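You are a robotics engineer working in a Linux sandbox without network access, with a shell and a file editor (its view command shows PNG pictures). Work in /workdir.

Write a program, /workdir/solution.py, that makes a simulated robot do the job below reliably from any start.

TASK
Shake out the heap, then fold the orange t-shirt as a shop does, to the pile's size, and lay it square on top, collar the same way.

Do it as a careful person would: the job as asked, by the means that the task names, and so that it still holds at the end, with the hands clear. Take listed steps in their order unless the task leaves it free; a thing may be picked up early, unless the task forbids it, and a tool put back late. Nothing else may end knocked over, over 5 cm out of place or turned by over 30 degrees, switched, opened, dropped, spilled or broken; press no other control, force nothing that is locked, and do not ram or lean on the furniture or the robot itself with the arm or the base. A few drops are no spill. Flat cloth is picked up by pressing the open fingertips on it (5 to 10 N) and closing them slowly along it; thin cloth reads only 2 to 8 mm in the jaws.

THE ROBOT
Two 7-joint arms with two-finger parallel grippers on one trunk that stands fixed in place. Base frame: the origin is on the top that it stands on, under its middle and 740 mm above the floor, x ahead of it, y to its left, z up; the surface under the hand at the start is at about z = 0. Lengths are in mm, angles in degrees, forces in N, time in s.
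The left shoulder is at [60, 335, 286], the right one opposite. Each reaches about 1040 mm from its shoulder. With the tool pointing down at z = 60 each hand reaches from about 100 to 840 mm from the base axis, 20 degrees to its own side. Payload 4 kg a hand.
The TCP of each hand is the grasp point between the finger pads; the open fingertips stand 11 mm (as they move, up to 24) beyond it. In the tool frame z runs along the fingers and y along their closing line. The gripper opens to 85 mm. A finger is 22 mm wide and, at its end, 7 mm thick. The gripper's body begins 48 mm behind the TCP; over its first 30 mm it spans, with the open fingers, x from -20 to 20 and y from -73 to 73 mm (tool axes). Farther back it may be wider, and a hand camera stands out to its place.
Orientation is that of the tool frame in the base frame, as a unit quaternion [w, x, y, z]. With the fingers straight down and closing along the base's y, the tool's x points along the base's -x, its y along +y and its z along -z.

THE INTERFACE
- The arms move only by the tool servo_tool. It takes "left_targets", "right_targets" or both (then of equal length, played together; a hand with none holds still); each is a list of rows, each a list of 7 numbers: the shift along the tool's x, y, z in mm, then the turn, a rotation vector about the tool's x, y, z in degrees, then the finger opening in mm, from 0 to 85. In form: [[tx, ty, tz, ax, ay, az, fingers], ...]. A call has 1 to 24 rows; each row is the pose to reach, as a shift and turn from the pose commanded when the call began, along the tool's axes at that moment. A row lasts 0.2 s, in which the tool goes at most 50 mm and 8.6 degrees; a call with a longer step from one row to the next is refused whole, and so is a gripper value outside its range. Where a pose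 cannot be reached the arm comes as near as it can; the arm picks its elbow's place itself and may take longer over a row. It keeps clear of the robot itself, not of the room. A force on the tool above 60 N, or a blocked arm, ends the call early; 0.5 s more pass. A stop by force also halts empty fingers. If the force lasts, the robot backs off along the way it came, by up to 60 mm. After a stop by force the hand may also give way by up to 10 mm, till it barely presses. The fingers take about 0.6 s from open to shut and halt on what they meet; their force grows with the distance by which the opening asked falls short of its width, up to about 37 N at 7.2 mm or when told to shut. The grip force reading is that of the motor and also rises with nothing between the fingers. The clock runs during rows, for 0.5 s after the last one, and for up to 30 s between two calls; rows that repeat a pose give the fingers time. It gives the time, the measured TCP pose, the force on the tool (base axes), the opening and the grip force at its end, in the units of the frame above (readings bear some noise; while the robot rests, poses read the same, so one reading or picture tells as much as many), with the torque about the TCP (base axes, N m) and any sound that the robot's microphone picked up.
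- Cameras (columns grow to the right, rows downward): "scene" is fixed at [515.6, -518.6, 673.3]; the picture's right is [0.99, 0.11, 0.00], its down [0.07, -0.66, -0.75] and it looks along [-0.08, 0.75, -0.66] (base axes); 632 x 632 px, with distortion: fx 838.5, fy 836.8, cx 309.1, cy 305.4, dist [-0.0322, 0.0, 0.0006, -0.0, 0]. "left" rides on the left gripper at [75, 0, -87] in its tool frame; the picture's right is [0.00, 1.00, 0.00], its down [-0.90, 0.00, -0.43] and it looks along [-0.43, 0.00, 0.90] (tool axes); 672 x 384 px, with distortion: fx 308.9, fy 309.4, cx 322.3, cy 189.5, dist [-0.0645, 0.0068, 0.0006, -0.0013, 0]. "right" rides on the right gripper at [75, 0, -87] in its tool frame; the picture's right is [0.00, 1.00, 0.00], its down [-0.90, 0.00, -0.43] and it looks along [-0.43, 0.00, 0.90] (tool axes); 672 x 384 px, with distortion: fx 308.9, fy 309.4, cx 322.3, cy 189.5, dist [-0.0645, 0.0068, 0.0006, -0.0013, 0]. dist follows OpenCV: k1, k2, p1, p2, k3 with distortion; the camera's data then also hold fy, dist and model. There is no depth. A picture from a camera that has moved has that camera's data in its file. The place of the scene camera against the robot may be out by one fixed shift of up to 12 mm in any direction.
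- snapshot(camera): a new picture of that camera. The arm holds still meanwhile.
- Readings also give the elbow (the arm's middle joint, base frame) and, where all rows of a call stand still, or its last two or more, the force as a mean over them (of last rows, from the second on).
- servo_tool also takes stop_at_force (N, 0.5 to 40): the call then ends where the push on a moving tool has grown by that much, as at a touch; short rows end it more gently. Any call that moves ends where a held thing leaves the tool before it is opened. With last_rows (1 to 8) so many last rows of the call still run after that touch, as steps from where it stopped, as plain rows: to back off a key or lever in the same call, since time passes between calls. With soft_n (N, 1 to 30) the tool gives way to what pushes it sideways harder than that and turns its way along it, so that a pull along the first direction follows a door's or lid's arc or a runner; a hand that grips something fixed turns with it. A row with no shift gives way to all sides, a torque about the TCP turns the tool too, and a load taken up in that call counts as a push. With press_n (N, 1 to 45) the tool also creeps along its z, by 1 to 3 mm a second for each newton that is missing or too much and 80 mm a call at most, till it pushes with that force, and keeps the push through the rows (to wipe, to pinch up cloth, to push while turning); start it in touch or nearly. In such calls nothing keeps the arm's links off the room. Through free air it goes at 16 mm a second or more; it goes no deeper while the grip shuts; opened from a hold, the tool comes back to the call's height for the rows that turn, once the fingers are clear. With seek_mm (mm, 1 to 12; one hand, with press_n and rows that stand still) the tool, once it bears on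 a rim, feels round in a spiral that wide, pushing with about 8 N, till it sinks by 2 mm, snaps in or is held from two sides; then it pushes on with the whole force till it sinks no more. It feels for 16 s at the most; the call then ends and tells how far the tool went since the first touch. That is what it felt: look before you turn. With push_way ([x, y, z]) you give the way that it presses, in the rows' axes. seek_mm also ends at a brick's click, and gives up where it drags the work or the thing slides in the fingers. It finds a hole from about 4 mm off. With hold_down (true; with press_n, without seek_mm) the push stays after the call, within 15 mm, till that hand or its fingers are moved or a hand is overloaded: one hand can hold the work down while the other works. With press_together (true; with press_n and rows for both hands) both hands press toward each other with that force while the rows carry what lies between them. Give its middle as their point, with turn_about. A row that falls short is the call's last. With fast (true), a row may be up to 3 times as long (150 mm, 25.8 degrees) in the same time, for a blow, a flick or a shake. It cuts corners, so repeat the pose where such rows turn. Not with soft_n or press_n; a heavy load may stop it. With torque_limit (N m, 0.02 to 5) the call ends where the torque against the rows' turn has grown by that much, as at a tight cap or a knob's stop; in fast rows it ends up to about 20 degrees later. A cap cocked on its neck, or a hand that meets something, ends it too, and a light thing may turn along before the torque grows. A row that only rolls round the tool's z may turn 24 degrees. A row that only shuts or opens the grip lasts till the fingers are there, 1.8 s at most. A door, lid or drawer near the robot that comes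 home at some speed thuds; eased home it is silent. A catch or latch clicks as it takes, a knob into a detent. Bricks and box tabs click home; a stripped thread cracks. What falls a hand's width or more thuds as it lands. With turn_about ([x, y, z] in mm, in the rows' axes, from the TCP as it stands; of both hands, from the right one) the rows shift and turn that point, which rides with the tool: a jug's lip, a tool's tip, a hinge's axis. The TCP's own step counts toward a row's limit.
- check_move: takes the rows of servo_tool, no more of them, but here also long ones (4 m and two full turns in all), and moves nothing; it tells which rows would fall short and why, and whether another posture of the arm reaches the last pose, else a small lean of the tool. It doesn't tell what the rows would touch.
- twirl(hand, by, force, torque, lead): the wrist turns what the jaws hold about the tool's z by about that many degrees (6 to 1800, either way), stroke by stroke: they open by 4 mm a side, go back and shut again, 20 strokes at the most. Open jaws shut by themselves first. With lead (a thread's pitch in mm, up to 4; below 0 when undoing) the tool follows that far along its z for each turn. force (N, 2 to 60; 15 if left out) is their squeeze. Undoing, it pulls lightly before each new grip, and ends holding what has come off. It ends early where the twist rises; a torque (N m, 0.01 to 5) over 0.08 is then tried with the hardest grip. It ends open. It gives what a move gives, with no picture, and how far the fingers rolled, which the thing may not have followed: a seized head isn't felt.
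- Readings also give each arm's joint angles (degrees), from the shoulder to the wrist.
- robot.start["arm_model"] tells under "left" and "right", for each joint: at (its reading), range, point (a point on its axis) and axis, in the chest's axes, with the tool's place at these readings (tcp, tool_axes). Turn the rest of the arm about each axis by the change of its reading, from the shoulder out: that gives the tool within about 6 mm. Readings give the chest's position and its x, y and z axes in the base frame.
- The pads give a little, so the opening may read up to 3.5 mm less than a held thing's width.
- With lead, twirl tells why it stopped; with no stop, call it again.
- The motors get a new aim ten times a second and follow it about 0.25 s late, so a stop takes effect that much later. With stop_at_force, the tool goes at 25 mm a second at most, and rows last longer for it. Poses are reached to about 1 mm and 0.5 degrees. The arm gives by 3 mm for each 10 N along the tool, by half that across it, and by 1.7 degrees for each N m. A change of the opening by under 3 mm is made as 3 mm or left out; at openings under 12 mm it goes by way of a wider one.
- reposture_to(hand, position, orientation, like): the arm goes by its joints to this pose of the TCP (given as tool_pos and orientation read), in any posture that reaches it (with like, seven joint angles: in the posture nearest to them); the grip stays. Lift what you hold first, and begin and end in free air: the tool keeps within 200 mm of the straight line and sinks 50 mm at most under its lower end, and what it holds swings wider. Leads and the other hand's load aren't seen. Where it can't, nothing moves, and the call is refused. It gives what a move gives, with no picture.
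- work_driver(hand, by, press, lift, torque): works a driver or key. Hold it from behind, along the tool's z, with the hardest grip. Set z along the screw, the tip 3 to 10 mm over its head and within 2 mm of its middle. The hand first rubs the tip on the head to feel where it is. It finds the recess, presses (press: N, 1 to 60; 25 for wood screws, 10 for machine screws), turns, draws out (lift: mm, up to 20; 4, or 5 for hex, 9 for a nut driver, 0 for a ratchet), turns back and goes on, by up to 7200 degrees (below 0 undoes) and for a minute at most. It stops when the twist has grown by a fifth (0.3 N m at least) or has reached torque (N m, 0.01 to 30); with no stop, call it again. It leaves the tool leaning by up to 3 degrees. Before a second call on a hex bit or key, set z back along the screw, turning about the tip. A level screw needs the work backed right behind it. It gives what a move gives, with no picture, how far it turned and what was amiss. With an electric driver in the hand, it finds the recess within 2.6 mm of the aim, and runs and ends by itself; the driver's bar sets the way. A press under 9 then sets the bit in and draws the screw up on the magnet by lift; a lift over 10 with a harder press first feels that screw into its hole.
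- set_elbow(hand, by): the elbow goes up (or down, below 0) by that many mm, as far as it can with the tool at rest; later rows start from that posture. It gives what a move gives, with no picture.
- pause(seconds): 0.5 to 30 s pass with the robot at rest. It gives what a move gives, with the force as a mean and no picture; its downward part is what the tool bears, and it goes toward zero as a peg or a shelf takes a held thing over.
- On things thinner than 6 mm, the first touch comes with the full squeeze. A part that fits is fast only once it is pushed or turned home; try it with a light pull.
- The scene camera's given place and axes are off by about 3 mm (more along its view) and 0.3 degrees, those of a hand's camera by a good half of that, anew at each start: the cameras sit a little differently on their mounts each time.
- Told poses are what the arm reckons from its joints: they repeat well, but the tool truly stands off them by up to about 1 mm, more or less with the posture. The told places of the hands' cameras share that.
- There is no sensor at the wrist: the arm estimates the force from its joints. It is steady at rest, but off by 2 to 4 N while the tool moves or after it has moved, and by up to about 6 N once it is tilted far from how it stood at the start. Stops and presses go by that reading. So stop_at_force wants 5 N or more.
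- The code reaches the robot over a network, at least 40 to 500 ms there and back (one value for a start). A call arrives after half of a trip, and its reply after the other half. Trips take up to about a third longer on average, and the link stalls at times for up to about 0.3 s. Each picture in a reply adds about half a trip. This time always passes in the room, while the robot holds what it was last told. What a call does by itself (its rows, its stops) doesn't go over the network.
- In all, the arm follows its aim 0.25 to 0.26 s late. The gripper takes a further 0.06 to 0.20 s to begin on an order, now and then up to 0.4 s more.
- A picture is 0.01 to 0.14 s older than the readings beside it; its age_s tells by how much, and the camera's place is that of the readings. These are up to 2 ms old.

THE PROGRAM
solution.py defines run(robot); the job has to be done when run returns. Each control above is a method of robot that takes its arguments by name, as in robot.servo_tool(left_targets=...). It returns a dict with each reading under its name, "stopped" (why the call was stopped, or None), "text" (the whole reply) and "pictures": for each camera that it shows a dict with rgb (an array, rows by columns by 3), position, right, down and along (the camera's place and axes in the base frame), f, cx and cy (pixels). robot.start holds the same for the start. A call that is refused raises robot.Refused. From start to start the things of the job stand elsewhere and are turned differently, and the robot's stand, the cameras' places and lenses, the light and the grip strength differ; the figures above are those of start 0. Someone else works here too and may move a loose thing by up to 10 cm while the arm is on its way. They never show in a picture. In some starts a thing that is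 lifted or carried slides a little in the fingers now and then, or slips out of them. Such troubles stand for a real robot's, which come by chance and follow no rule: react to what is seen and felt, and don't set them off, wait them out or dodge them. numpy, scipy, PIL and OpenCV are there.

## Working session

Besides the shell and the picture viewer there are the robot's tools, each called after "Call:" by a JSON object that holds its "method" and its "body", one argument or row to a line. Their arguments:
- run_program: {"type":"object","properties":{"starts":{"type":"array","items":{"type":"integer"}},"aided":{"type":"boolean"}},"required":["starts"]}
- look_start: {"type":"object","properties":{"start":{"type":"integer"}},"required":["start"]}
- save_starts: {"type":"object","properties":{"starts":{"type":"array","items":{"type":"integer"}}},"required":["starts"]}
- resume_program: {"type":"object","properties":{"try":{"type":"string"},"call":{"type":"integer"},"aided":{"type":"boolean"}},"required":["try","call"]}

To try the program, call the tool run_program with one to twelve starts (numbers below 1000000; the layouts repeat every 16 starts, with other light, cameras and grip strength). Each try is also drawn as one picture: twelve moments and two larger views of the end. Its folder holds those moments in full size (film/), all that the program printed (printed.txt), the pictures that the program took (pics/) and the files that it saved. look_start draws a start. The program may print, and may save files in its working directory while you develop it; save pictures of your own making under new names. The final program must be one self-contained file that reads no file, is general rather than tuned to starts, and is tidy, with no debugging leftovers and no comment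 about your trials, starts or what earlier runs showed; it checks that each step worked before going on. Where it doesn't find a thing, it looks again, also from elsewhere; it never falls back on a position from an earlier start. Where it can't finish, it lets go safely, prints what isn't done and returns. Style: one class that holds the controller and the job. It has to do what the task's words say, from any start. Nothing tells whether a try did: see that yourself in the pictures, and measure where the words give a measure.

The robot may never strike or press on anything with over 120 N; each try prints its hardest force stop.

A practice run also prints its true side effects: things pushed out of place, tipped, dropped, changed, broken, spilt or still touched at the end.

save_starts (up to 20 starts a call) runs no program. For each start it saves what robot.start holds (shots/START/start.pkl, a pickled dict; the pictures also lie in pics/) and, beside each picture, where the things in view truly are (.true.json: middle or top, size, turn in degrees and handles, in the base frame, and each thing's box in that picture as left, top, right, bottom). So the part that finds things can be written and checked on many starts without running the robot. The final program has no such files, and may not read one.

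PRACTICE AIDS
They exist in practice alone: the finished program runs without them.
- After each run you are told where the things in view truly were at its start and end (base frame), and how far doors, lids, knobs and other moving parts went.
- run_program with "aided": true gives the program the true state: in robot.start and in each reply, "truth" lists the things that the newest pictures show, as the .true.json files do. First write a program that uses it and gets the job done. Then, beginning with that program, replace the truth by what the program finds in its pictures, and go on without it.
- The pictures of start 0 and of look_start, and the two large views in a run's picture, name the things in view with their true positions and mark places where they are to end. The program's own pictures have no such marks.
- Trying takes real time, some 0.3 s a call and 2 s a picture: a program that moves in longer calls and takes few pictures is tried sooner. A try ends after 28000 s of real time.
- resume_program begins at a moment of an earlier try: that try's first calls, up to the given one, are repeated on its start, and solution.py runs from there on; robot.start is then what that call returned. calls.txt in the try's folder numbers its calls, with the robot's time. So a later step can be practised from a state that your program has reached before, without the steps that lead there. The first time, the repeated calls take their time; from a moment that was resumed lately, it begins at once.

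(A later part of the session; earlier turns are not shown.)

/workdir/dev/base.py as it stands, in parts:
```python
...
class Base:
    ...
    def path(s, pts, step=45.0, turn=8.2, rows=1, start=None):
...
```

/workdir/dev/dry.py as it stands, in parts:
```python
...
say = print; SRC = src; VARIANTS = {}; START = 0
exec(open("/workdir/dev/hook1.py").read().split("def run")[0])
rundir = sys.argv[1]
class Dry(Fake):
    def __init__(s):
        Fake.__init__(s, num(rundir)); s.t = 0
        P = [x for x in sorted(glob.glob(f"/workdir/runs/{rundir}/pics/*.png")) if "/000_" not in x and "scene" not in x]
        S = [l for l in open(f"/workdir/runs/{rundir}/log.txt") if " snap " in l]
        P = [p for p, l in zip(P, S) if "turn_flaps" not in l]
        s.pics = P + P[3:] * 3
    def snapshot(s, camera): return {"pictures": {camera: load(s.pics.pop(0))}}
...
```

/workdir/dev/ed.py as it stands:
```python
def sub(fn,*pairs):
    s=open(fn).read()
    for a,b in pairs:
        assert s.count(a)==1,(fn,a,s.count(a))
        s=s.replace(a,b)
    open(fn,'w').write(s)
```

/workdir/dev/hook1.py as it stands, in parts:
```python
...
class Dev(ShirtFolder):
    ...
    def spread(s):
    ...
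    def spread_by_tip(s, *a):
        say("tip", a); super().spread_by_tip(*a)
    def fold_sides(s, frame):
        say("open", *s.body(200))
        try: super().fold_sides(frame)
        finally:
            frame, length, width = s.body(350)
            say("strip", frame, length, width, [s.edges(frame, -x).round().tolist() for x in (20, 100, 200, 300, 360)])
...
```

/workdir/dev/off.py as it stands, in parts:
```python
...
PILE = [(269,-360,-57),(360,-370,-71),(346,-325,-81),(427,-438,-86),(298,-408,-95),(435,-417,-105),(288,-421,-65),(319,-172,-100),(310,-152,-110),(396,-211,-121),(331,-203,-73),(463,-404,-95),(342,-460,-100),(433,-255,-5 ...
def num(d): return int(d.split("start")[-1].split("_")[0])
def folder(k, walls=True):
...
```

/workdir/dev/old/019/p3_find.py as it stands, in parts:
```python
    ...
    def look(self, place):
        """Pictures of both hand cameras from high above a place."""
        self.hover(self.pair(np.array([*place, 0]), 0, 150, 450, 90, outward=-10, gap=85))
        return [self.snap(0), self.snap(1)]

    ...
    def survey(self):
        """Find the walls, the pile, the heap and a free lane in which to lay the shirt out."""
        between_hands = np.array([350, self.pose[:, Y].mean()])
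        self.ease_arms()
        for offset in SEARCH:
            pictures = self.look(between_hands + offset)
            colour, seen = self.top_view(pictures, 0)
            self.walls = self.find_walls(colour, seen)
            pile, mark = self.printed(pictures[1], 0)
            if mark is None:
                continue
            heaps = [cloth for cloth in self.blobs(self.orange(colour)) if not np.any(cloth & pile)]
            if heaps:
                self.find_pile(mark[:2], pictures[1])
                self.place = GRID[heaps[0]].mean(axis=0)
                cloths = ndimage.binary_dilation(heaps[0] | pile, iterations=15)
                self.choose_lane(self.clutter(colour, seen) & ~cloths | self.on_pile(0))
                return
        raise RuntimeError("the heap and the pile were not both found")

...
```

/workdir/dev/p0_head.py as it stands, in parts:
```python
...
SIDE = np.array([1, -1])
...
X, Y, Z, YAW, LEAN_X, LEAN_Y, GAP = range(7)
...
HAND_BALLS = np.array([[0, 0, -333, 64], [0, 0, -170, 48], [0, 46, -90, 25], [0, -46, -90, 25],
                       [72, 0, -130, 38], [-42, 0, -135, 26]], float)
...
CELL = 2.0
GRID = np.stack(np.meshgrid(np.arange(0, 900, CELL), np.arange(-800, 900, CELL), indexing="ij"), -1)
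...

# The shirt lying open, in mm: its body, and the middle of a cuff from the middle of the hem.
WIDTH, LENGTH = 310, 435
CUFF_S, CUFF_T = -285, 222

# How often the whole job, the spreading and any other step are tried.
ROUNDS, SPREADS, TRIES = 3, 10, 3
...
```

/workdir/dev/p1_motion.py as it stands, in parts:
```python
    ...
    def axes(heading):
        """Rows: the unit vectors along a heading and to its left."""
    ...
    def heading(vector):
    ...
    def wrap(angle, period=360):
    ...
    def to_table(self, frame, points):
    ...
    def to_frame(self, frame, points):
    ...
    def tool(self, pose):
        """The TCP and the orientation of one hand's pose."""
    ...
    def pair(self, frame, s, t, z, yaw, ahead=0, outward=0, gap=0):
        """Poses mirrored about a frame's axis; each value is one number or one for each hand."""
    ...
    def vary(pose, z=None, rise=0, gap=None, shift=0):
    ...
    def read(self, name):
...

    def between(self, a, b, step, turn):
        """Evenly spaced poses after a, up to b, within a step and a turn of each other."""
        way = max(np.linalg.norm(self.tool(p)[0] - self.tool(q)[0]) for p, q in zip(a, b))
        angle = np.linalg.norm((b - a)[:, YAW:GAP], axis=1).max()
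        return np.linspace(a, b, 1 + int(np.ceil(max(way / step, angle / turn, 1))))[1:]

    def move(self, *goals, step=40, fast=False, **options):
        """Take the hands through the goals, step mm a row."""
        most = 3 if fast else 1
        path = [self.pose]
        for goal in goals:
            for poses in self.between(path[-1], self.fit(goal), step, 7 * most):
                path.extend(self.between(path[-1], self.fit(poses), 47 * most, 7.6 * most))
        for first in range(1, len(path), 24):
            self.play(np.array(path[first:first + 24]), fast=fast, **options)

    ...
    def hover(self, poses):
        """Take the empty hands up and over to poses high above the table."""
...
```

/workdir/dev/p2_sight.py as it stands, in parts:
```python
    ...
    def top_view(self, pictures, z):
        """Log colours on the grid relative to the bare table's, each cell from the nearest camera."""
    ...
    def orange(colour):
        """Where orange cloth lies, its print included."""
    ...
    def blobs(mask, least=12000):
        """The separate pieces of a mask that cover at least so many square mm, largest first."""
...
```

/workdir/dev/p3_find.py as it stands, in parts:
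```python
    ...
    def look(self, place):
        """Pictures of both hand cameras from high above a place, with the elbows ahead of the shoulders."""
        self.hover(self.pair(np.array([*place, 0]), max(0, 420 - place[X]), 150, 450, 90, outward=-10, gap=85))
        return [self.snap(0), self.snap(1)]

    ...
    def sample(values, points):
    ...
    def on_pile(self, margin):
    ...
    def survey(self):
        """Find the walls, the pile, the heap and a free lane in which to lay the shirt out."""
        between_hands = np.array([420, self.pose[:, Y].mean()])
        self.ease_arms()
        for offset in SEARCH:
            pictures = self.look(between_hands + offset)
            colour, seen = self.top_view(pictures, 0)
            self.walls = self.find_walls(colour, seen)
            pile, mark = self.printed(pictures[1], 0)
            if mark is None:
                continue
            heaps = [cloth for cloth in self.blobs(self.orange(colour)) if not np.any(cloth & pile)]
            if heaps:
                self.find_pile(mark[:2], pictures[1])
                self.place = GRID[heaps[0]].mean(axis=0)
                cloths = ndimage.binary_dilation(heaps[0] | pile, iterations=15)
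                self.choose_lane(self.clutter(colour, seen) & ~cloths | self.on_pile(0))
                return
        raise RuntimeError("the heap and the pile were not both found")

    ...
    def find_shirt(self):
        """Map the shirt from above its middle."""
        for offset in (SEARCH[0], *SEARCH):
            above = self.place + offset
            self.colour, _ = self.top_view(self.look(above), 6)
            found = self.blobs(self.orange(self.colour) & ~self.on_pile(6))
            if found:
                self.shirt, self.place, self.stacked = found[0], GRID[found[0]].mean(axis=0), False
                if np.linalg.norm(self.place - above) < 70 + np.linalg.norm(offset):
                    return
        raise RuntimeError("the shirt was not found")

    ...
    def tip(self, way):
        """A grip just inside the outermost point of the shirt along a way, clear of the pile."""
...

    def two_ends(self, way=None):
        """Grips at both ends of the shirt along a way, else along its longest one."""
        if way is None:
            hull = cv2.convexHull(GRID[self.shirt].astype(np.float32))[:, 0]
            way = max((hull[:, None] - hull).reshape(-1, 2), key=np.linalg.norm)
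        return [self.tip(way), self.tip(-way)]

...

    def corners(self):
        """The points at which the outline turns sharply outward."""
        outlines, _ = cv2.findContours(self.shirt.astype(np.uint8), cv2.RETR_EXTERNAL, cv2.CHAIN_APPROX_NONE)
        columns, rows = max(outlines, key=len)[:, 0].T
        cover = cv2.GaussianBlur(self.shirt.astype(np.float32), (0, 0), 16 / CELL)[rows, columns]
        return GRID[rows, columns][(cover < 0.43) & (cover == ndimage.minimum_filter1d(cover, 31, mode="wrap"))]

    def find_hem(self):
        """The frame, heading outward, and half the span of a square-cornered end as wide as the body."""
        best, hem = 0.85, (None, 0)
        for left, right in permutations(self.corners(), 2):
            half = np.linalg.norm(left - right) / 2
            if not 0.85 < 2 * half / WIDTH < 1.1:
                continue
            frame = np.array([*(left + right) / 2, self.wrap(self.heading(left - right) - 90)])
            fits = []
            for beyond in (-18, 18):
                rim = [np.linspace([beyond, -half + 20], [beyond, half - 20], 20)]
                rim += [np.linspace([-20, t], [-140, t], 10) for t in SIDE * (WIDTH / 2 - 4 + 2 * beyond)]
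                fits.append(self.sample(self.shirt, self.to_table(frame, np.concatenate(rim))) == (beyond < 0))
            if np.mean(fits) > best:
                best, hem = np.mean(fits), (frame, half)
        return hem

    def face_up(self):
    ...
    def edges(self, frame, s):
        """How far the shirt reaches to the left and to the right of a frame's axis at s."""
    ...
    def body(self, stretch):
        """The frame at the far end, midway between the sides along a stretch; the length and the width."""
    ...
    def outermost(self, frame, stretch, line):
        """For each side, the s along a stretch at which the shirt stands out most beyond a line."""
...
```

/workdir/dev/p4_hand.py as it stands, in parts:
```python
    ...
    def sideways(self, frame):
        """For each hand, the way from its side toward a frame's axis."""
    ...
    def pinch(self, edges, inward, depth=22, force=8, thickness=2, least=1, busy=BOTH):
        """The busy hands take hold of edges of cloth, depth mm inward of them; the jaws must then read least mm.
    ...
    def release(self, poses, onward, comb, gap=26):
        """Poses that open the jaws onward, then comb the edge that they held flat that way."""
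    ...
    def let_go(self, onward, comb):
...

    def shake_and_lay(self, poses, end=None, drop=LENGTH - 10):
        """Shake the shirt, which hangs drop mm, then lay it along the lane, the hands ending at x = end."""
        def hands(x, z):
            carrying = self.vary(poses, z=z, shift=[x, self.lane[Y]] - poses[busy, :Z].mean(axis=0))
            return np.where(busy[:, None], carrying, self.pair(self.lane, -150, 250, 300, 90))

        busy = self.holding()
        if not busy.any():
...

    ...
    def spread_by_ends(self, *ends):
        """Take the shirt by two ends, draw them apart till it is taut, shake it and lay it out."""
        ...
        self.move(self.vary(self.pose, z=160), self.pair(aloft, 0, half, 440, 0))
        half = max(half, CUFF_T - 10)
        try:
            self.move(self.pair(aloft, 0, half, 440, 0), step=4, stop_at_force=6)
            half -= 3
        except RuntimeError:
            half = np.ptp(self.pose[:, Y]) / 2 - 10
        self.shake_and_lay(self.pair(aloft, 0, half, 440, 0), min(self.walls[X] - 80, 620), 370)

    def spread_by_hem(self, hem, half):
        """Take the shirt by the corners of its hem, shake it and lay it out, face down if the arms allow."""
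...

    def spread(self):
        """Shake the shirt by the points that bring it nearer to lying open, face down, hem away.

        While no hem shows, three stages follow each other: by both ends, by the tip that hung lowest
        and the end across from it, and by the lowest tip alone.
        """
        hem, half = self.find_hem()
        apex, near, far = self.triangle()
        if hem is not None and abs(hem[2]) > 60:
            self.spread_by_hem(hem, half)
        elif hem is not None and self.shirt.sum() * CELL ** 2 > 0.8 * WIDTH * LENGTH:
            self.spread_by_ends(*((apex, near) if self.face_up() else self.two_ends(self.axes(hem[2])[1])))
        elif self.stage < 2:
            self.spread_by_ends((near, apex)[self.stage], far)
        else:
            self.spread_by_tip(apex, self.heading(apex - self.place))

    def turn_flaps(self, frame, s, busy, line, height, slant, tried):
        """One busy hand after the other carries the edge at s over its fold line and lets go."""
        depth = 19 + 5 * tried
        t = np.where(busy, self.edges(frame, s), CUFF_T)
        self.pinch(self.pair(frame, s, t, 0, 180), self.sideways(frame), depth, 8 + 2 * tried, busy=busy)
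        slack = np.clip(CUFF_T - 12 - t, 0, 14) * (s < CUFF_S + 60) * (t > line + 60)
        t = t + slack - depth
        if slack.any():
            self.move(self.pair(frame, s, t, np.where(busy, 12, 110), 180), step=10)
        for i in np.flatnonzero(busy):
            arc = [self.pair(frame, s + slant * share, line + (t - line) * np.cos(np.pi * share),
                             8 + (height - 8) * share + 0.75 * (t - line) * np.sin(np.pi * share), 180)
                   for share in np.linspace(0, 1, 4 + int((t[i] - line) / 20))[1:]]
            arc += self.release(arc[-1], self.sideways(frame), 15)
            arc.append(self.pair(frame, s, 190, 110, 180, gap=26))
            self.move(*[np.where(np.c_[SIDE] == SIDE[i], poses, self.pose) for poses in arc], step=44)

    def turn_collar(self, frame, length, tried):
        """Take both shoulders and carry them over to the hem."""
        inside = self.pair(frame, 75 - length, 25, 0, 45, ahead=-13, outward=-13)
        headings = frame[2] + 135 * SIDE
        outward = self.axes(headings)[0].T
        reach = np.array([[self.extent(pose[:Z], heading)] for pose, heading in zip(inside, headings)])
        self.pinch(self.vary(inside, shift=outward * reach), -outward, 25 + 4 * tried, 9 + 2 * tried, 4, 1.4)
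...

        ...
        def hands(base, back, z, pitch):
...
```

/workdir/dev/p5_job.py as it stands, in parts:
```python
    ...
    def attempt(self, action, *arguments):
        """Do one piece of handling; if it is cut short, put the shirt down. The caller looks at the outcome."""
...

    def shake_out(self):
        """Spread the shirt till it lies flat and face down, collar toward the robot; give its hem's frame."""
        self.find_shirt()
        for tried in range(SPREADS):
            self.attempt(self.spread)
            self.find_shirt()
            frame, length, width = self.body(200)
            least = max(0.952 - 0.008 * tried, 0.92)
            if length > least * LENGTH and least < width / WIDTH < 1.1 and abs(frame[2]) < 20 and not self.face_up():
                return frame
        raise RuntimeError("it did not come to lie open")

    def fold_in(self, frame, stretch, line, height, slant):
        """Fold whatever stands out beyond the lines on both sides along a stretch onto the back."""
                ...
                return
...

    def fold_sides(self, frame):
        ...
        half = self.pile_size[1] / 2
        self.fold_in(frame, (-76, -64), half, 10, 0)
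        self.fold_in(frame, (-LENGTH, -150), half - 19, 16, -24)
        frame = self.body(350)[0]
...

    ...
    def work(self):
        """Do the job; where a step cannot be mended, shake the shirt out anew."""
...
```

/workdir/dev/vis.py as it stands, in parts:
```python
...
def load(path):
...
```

```bash
cd /workdir/dev; cat > states.py <<'EOF'
"""cache the shirt maps of all logged looks"""
from off import *
import re,os
from multiprocessing import Pool
def one(d):
    out=[]; f=folder(num(d)); n=0; p=PILE[num(d)%16]; f.pile=np.array([p[0],p[1],p[2]+90.]); f.pile_size=np.array([226,186.])
    files=[x for x in sorted(glob.glob(d+"/pics/*.png")) if "/000_" not in x]; cnt={}
    for l in open(d+"/log.txt"):
        if re.match(r"#\d+ snap",l): n+=1
        tag=l.split(" ")[0]
        if tag in("hem","open"):
            c,_=f.top_view([load(x) for x in files[n-2:n]],6); m=f.blobs(f.orange(c)&~f.on_pile(6))[0]
            k=cnt[tag]=cnt.get(tag,-1)+1
            out.append((d.split("/")[-1],tag,k,c.astype(np.float16),m))
    return out
if __name__=="__main__":
    D=[d for r in sys.argv[1:] for d in sorted(glob.glob(f"/workdir/runs/{r}_*"))]
    with Pool(6) as P: R=sum(P.map(one,D),[])
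    pickle.dump(R,open("/tmp/states.pkl","wb")); print(len(R))
EOF
nproc; time python states.py 018 019 024
python - <<'EOF'
import glob,re
for d in sorted(glob.glob("/workdir/runs/018_*")+glob.glob("/workdir/runs/019_*")+glob.glob("/workdir/runs/024_*")):
    L=open(d+"/log.txt").read().split("\n"); F=[l for l in L if l.startswith("flap")]; S=[l for l in L if l.startswith("strip")]
    if not S: continue
    N=lambda l:[round(float(x)) for x in re.findall(r"-?\d+\.?\d*",l)]
    print(d[14:17],d[-3:],"45" if "-45" in L[0] else "  ",N(F[1])[2:],N(F[2]),N(S[0])[5::2],N(S[0])[6::2])
EOF
```

```text
2
133
018 128    [88, 84] [-294, -282, 200, 216] [86, 89, 90, 87, 87] [84, 88, 92, 85, 79]
018 129    [92, 84] [-291, -285, 203, 211] [86, 89, 93, 85, 78] [86, 89, 91, 86, 79]
018 130    [88, 84] [-284, -290, 218, 208] [82, 88, 88, 83, 83] [84, 85, 90, 85, 75]
018 131    [95, 83] [-315, -290, 178, 208] [88, 88, 85, 86, 83] [79, 86, 91, 81, 73]
018 132    [85, 85] [-309, -287, 178, 208] [83, 87, 91, 87, 84] [83, 85, 93, 83, 74]
018 133    [90, 92] [-287, -283, 192, 210] [86, 94, 95, 89, 92] [88, 92, 97, 91, 86]
018 134    [92, 82] [-294, -288, 200, 200] [84, 90, 90, 88, 86] [86, 86, 92, 88, 82]
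018 135    [97, 85] [-297, -280, 222, 216] [87, 88, 89, 85, 82] [85, 88, 89, 85, 76]
018 136    [83, 85] [-310, -285, 181, 220] [84, 83, 89, 85, 79] [79, 85, 91, 83, 81]
018 137    [84, 84] [-293, -286, 198, 218] [88, 85, 85, 83, 78] [78, 85, 89, 79, 74]
018 138    [98, 90] [-302, -280, 212, 223] [87, 93, 96, 96, 82] [91, 93, 96, 94, 88]
018 139    [94, 82] [-299, -283, 198, 222] [86, 91, 89, 90, 86] [84, 91, 93, 88, 82]
019 140    [91, 91] [-287, -286, 203, 188] [79, 84, 88, 90, 91] [83, 84, 90, 90, 87]
019 141 45 [96, 94] [-289, -292, 206, 220] [69, 76, 81, 78, 81] [73, 76, 79, 82, 81]
019 142    [89, 95] [-291, -294, 204, 212] [87, 88, 87, 86, 87] [83, 88, 87, 84, 87]
019 143 45 [89, 89] [-296, -282, 196, 216] [81, 83, 83, 84, 93] [78, 82, 85, 84, 84]
019 144    [92, 90] [-295, -289, 187, 213] [84, 85, 88, 87, 87] [84, 87, 90, 87, 85]
019 145 45 [90, 90] [-299, -292, 201, 223] [80, 79, 83, 89, 89] [78, 79, 83, 89, 91]
019 146    [88, 92] [-293, -293, 221, 207] [84, 83, 84, 85, 85] [76, 87, 84, 86, 84]
019 147 45 [98, 95] [-308, -296, 188, 220] [63, 68, 76, 79, 85] [65, 66, 76, 79, 84]
019 152    [90, 92] [-308, -296, 184, 214] [85, 78, 78, 80, 81] [77, 82, 80, 80, 81]
019 153 45 [91, 89] [-283, -289, 150, 200] [76, 84, 91, 91, 87] [81, 84, 89, 93, 91]
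019 154    [95, 95] [-290, -288, 174, 212] [87, 87, 86, 85, 86] [87, 87, 86, 85, 84]
019 155 45 [89, 87] [-289, -280, 202, 212] [77, 79, 82, 82, 85] [77, 77, 82, 84, 83]
024 156    [92, 84] [-316, -288, 183, 211] [87, 84, 83, 82, 79] [79, 84, 85, 80, 75]
024 157    [96, 84] [-297, -289, 212, 218] [88, 88, 88, 82, 78] [84, 90, 88, 80, 80]
024 158    [96, 88] [-297, -284, 200, 218] [92, 83, 83, 80, 80] [80, 89, 83, 80, 72]
024 159    [90, 90] [-280, -290, 178, 216] [84, 84, 82, 85, 92] [82, 85, 86, 88, 84]
024 160    [96, 94] [-311, -292, 168, 216] [67, 70, 72, 75, 71] [66, 66, 74, 74, 74]
024 161    [95, 87] [-282, -301, 217, 211] [83, 88, 84, 83, 75] [89, 88, 84, 82, 81]
024 162    [96, 99] [-284, -301, 187, 209] [92, 95, 96, 79, 86] [93, 95, 92, 85, 82]
024 163    [99, 83] [-296, -282, 216, 204] [87, 85, 86, 82, 82] [85, 85, 86, 82, 78]
024 167    [89, 92] [-281, -286, 172, 214] [89, 88, 85, 85, 83] [83, 90, 88, 83, 79]
024 169    [99, 89] [-286, -293, 181, 219] [92, 91, 88, 94, 99] [86, 93, 94, 94, 93]
024 170    [97, 89] [-292, -280, 169, 219] [77, 80, 85, 81, 79] [75, 84, 82, 83, 80]
real	0m20.463s
user	0m32.576s
sys	0m4.358s
```

```bash
cd /workdir/dev; cat > a.py <<'EOF'
from off import *
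R=pickle.load(open("/tmp/states.pkl","rb"))
import collections
def hem_score(self):
    best, hem = 0.5, (None, 0)
    for left, right in permutations(self.corners(), 2):
        half = np.linalg.norm(left - right) / 2
        if not 0.85 < 2 * half / WIDTH < 1.1: continue
        frame = np.array([*(left + right) / 2, self.wrap(self.heading(left - right) - 90)])
        fits = []
        for beyond in (-18, 18):
            rim = [np.linspace([beyond, -half + 20], [beyond, half - 20], 20)]
            rim += [np.linspace([-20, t], [-140, t], 10) for t in SIDE * (WIDTH / 2 - 4 + 2 * beyond)]
            fits.append(self.sample(self.shirt, self.to_table(frame, np.concatenate(rim))) == (beyond < 0))
        if np.mean(fits) > best: best, hem = np.mean(fits), (frame, half)
    return best,hem
G=collections.defaultdict(list)
for d,tag,k,c,m in R:
    f=folder(num(d)); f.shirt=m; f.colour=c.astype(np.float32); f.place=GRID[m].mean(0)
    b,(fr,h)=hem_score(f); row=[b,2*h,fr[2] if fr is not None else 999,m.sum()*4/WIDTH/LENGTH]
    if (tag,k) in(("hem",1),("open",0)) and "153" not in d:
        if tag=="open":
            F,l,w=f.body(200); e=np.array([f.edges(F,-s) for s in range(30,201,10)]); P=f.to_frame(F,GRID[m]); n=P[P[:,0]<P[:,0].min()+25,1]
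            row+=[l,w,e.min(),e.max(),n.mean(),np.ptp(n)]
        G[tag].append(np.abs(row))
    elif k or tag=="open": print(d,tag,k,np.round(row,2).tolist())
np.set_printoptions(precision=2,suppress=True)
for t,v in G.items(): print(t,len(v),np.min(v,0),np.max(v,0),sep="\n")
EOF
python a.py
```

```text
019_start147 hem 2 [0.5, 0.0, 999.0, 0.47]
019_start147 hem 3 [0.76, 292.0, 90.0, 0.3]
019_start147 hem 4 [1.0, 306.01, -179.63, 0.8]
019_start147 hem 5 [1.0, 300.03, -0.76, 1.03]
019_start147 hem 6 [1.0, 314.99, -77.91, 0.98]
019_start147 open 1 [1.0, 310.52, -3.32, 1.03]
019_start153 hem 1 [0.62, 304.8, -131.01, 0.43]
019_start153 hem 2 [0.72, 313.85, -173.78, 0.64]
019_start153 hem 3 [0.84, 313.25, -95.13, 0.77]
019_start153 hem 4 [0.76, 293.64, 65.88, 0.41]
019_start153 hem 5 [1.0, 300.01, -179.62, 0.74]
019_start153 open 0 [1.0, 294.03, 0.78, 0.97]
024_start160 hem 2 [0.5, 0.0, 999.0, 0.46]
024_start160 hem 3 [0.86, 336.15, -83.51, 0.33]
024_start160 hem 4 [0.9, 271.04, 101.06, 0.48]
024_start160 hem 5 [0.79, 302.01, -0.38, 0.68]
024_start160 hem 6 [0.76, 292.98, 75.77, 0.34]
024_start160 hem 7 [0.76, 304.56, -158.83, 0.64]
024_start160 hem 8 [0.91, 340.04, 103.95, 0.69]
024_start160 open 1 [0.88, 316.4, 2.9, 0.88]
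024_start160 hem 9 [0.5, 0.0, 999.0, 0.17]
024_start160 hem 10 [0.75, 326.96, -66.57, 0.29]
024_start160 hem 11 [0.85, 300.95, 8.02, 0.54]
024_start160 hem 12 [0.71, 279.03, 94.93, 0.75]
024_start160 hem 13 [0.78, 321.93, -71.9, 0.36]
024_start160 hem 14 [0.72, 305.9, 153.6, 0.76]
024_start160 hem 15 [0.69, 310.52, 155.25, 0.78]
024_start160 hem 16 [0.82, 264.37, -75.54, 0.34]
024_start160 hem 17 [0.78, 306.0, -118.07, 0.57]
024_start160 hem 18 [0.95, 287.35, -114.25, 0.51]
hem
34
[  1.   294.03 173.11   0.67]
[  1.   309.27 179.62   0.78]
open
34
[  0.97 286.01   0.     0.96 425.04 300.18 146.33 151.15   4.71 128.  ]
[  1.   304.16   6.6    1.05 441.46 320.02 157.56 161.79  26.4  180.01]
```

```bash
cd /workdir/dev; cat > e.py <<'EOF'
from ed import sub
sub("p3_find.py",
('''above a place, with the elbows ahead of the shoulders."""
        self.hover(self.pair(np.array([*place, 0]), max(0, 420 - place[X]), 150,''','''above a place."""
        self.hover(self.pair(np.array([*place, 0]), 0, 150,'''),
("between_hands = np.array([420,","between_hands = np.array([350,"),
('''"""Map the shirt from above its middle."""''','''"""Map the shirt from above its middle, or as near to that as keeps the elbows ahead of the shoulders."""'''),
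("self.top_view(self.look(above), 6)","self.top_view(self.look([max(above[X], 420), above[Y]]), 6)"))
sub("p1_motion.py",
('''    def between(self, a, b''','''    def clearance(self, poses):
        """The least distance between the two hands."""
        left, right = (pose[:YAW] + self.tool(pose)[1].apply(HAND_BALLS[:, :3]) for pose in poses)
        radii = HAND_BALLS[:, 3]
        return np.min(np.linalg.norm(left[:, None] - right, axis=2) - radii[:, None] - radii)

    def between(self, a, b'''),
('''        for first in range(1, len(path), 24):''','''        if min(map(self.clearance, path)) < min(0, self.clearance(self.pose) - 1):
            raise RuntimeError("the hands would touch each other")
        for first in range(1, len(path), 24):'''))
EOF
python e.py; cat > a.py <<'EOF'
import sys
sys.argv=["",""]
exec(open("dry.py").read().split("d = Dry()")[0])
import collections
say=lambda *a:None
M=collections.defaultdict(lambda:999)
class C(Dev):
    def clearance(s,p):
        c=super().clearance(p); who="/".join(f.name for f in traceback.extract_stack()[-5:-2]); M[who]=min(M[who],round(c)); return 100
for k in (128,130,134,135,136,138,139):
    rundir=f"018_start{k}"; C(Dry()).work()
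for k,v in M.items(): print(k,v)
EOF
python a.py
```

```text
survey/look/hover 127
find_pile/look_at_pile/hover 127
find_shirt/look/hover 38
spread/spread_by_ends/pinch 45
spread/spread/spread_by_ends 28
spread/spread_by_ends/shake_and_lay 245
spread_by_ends/shake_and_lay/let_go 263
spread/spread_by_hem/pinch 28
spread/spread/spread_by_hem 31
spread/spread_by_hem/shake_and_lay 38
spread_by_hem/shake_and_lay/let_go 38
attempt/turn_flaps/pinch 126
fold_in/attempt/turn_flaps -22
attempt/turn_collar/pinch 50
fold_half/attempt/turn_collar -4
attempt/turn_collar/let_go 67
attempt/carry_to_pile/pinch 38
stack/attempt/carry_to_pile 23
attempt/carry_to_pile/let_go 45
lies_square/look_at_pile/hover 101
```

```bash
cd /workdir/dev; cat > e.py <<'EOF'
from ed import sub
s=open("p1_motion.py").read()
a=s.index("    def clearance("); b=s.index("    def between(")
open("p1_motion.py","w").write(s[:a]+s[b:])
sub("p1_motion.py",
('''        if min(map(self.clearance, path)) < min(0, self.clearance(self.pose) - 1):
            raise RuntimeError("the hands would touch each other")
''',''),
('''"""Evenly spaced poses after a, up to b, within a step and a turn of each other."""''',
 '''"""Poses after a, up to b, a step and a turn apart; the hands keep their distance as they circle."""'''),
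('''        return np.linspace(a, b, 1 + int(np.ceil(max(way / step, angle / turn, 1))))[1:]
''','''        path = np.linspace(a, b, 1 + int(np.ceil(max(way / step, angle / turn, 1))))
        arms = path[..., :Z] - path[..., :Z].mean(axis=1, keepdims=True)
        radii = np.linalg.norm(arms, axis=2, keepdims=True)
        path[..., :Z] += arms * np.maximum(radii[[0, -1]].min() / radii - 1, 0)
        return path[1:]
'''))
s=open("p3_find.py").read()
a=s.index("    def two_ends("); b=s.index("    def corners(")
s=s[:a]+'''    def two_ends(self):
        """Grips at both ends of the shirt along its longest way."""
        hull = cv2.convexHull(GRID[self.shirt].astype(np.float32))[:, 0]
        way = max((hull[:, None] - hull).reshape(-1, 2), key=np.linalg.norm)
        return self.tip(way), self.tip(-way)

    def cover(self):
        """The shirt's area, as a share of what it covers lying open."""
        return self.shirt.sum() * CELL ** 2 / (WIDTH * LENGTH)

'''+s[b:]
open("p3_find.py","w").write(s)
sub("p3_find.py",
("best, hem = 0.85, (None, 0)","best, hem = 0.92, (None, 0)"),
("if not 0.85 < 2 * half / WIDTH < 1.1:","if not 0.85 < 2 * half / WIDTH < 1.07:"))
s=open("p4_hand.py").read()
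a=s.index("    def spread(self)"); b=s.index("    def turn_collar(")
s=s[:a]+'''    def spread(self):
        """Shake the shirt by the points that bring it nearer to lying open, face down, hem away.

        While no hem shows, these stages follow each other: by both ends, twice by the tip that hung
        lowest and the end across from it, and by the lowest tip alone.
        """
        hem, half = self.find_hem()
        lowest = self.tip([-1, 0])
        if hem is not None and self.cover() > 0.6 and abs(hem[2]) > 60:
            self.spread_by_hem(hem, half)
        elif hem is not None and self.cover() > 0.8:
            ways = [[0, -1], [1, -1] if self.face_up() else [0, 1]] @ self.axes(hem[2])
            self.spread_by_ends(*map(self.tip, ways))
        elif self.stage == 0:
            self.spread_by_ends(*self.two_ends())
        elif self.stage < 3:
            ends = [self.tip([1, side]) for side in SIDE]
            self.spread_by_ends(lowest, max(ends, key=lambda end: np.linalg.norm(end - lowest)))
        else:
            self.spread_by_tip(lowest, self.heading(lowest - self.place))

    def draw_sleeves(self, frame):
        """Take both cuffs and draw them apart till the sleeves lie flat."""
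        s = self.outermost(frame, SLEEVES, WIDTH / 2)
        t = self.edges(frame, s)
        self.pinch(self.pair(frame, s, t, 0, 180), self.sideways(frame), 19)
        self.move(self.vary(self.pose, z=28))
        self.draw_taut(self.pair(frame, s, np.maximum(t + 4, CUFF_T + 6) - 19, 28, 180), 0)
        self.move(self.vary(self.pose, z=5))
        self.let_go(-self.sideways(frame), 15)

    def turn_flaps(self, frame, s, busy, line, height, goal, tried):
        """One busy hand after the other carries the edge at s over its fold line, to s = goal, and lets go."""
        depth = 19 + 5 * tried
        t = np.where(busy, self.edges(frame, s), CUFF_T) - depth
        self.pinch(self.pair(frame, s, t + depth, 0, 180), self.sideways(frame), depth, 8 + 2 * tried, busy=busy)
        slant = np.clip(goal - s, -30, 0)
        for i in np.flatnonzero(busy):
            arc = [self.pair(frame, s + slant * share, line + (t - line) * np.cos(np.pi * share),
                             8 + (height - 8) * share + 0.75 * (t - line) * np.sin(np.pi * share), 180)
                   for share in np.linspace(0, 1, 4 + int((t[i] - line) / 20))[1:]]
            arc += self.release(arc[-1], self.sideways(frame), 15)
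            arc.append(self.pair(frame, s, 210, 110, 180, gap=26))
            self.move(*[np.where(np.c_[SIDE] == SIDE[i], poses, self.pose) for poses in arc], step=44)

'''+s[b:]
open("p4_hand.py","w").write(s)
sub("p4_hand.py",
('''    def shake_and_lay(''','''    def draw_taut(self, poses, slack):
        """Draw the hands apart, to the poses or till the cloth resists, and ease off by slack mm each."""
        try:
            self.move(poses, step=4, stop_at_force=6)
        except RuntimeError:
            slack += 7
        inward = self.pose[::-1, :Z] - self.pose[:, :Z]
        self.move(self.vary(self.pose, shift=slack * inward / np.linalg.norm(inward[0])))

    def shake_and_lay('''),
('''        half = max(half, CUFF_T - 10)
        try:
            self.move(self.pair(aloft, 0, half, 440, 0), step=4, stop_at_force=6)
            half -= 3
        except RuntimeError:
            half = np.ptp(self.pose[:, Y]) / 2 - 10
        self.shake_and_lay(self.pair(aloft, 0, half, 440, 0), min''','''        self.draw_taut(self.pair(aloft, 0, max(half, CUFF_T - 10), 440, 0), 3)
        self.shake_and_lay(self.pair(aloft, 0, np.ptp(self.pose[:, Y]) / 2, 440, 0), min'''))
sub("p0_head.py",
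('''its body, and the middle of a cuff from the middle of the hem.''','''its body; from the middle of the hem, a cuff and the stretch of the sleeves.'''),
("CUFF_S, CUFF_T = -285, 222\n","CUFF_S, CUFF_T = -285, 222\nSLEEVES = (-LENGTH, -150)\n"))
sub("p5_job.py",
('''        for tried in range(SPREADS):
            self.attempt(self.spread)
            self.find_shirt()
            frame, length, width = self.body(200)
            least = max(0.952 - 0.008 * tried, 0.92)
            if length > least * LENGTH and least < width / WIDTH < 1.1 and abs(frame[2]) < 20 and not self.face_up():
                return frame
''','''        for _ in range(SPREADS):
            self.attempt(self.spread)
            self.find_shirt()
            if self.lies_open():
                self.attempt(self.draw_sleeves, self.body(200)[0])
                self.find_shirt()
                if self.lies_open():
                    return self.body(200)[0]
'''),
('''    def shake_out(self):
        """Spread the shirt till it lies flat and face down, collar toward the robot; give its hem's frame."""
''','''    def lies_open(self):
        """Whether the shirt lies flat and face down, its collar toward the robot."""
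        hem, _ = self.find_hem()
        if hem is None or abs(hem[2]) > 20 or self.cover() < 0.9 or self.face_up():
            return False
        return self.body(200)[1] > 0.94 * LENGTH

    def shake_out(self):
        """Spread the shirt and its sleeves till it lies open; give its hem's frame."""
'''),
("def fold_in(self, frame, stretch, line, height, slant):","def fold_in(self, frame, stretch, line, height, goal):"),
("busy, line, height, slant, tried)","busy, line, height, goal, tried)"),
("self.fold_in(frame, (-76, -64), half, 10, 0)","self.fold_in(frame, (-76, -64), half - 2, 10, -70)"),
("self.fold_in(frame, (-LENGTH, -150), half - 19, 16, -24)","self.fold_in(frame, SLEEVES, half - 17, 16, CUFF_S - 27)"))
sub("hook1.py",('''    def fold_sides(s''','''    def draw_sleeves(s, frame):
        say("sleeves", frame); super().draw_sleeves(frame)
    def fold_sides(s'''))
EOF
python e.py; cat > var.py <<'EOF'
ONE = ("= 3, 10, 3", "= 1, 4, 3")
VARIANTS = {k: [ONE] for k in range(171, 200)}
EOF
sed -i 's/s.pics = P + P\[3:\] \* 3/s.pics = P[:9] + P[7:] if rundir < "025" else P/' dry.py; bash mk.sh; python dry.py 018_start134 2>&1 | cut -c1-150 | head -20
```

```text
lines 813 longest 119
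survey [692. 434.] [ 285.8 -416.    24.9] [226.9 185.3] 38.60217752242026 [590.  -40.9   0. ]
hem None 0 False 27324 0
hem [362.  -25.  173.1] 150.08331019803634 False 90504 1
sleeves [595.9 -45.7  -0. ]
flap [-334.3 -319.9] [187.5 182.5]
open [595.9 -45.7  -0. ] 437.93259594279465 301.00293432896785
flap [-69.1 -70.8] [149.7 150.3]
flap [-71.2 -71.2] [91.7 82.3]
flap [-294.5 -287.8] [199.5 200.5]
flap [-249.  -224.6] [91.6 88.4]
strip [599.9 -41.5   0.1] 441.96769529817965 177.00660931451245 [[84.0, 86.0], [90.0, 86.0], [90.0, 92.0], [88.0, 88.0], [86.0, 82.0]]
packet [508.  -43.9   0.1] [224. 188.] [-91.9  -2.3] [483.3 -39.    7.4]
final 12.41160061508046 [6.7 0. ] -5.148157758558682
DONE
sim 150.4 cpu 8.418158531188965
tip (array([250., 100.]), 170)
tip (array([ 450., -350.]), 10, 45)
[[ 569.    99.1   81.    90.     0.     0.    26. ]
 [ 639.  -180.9   81.   -80.    19.     0.    26. ]]
```

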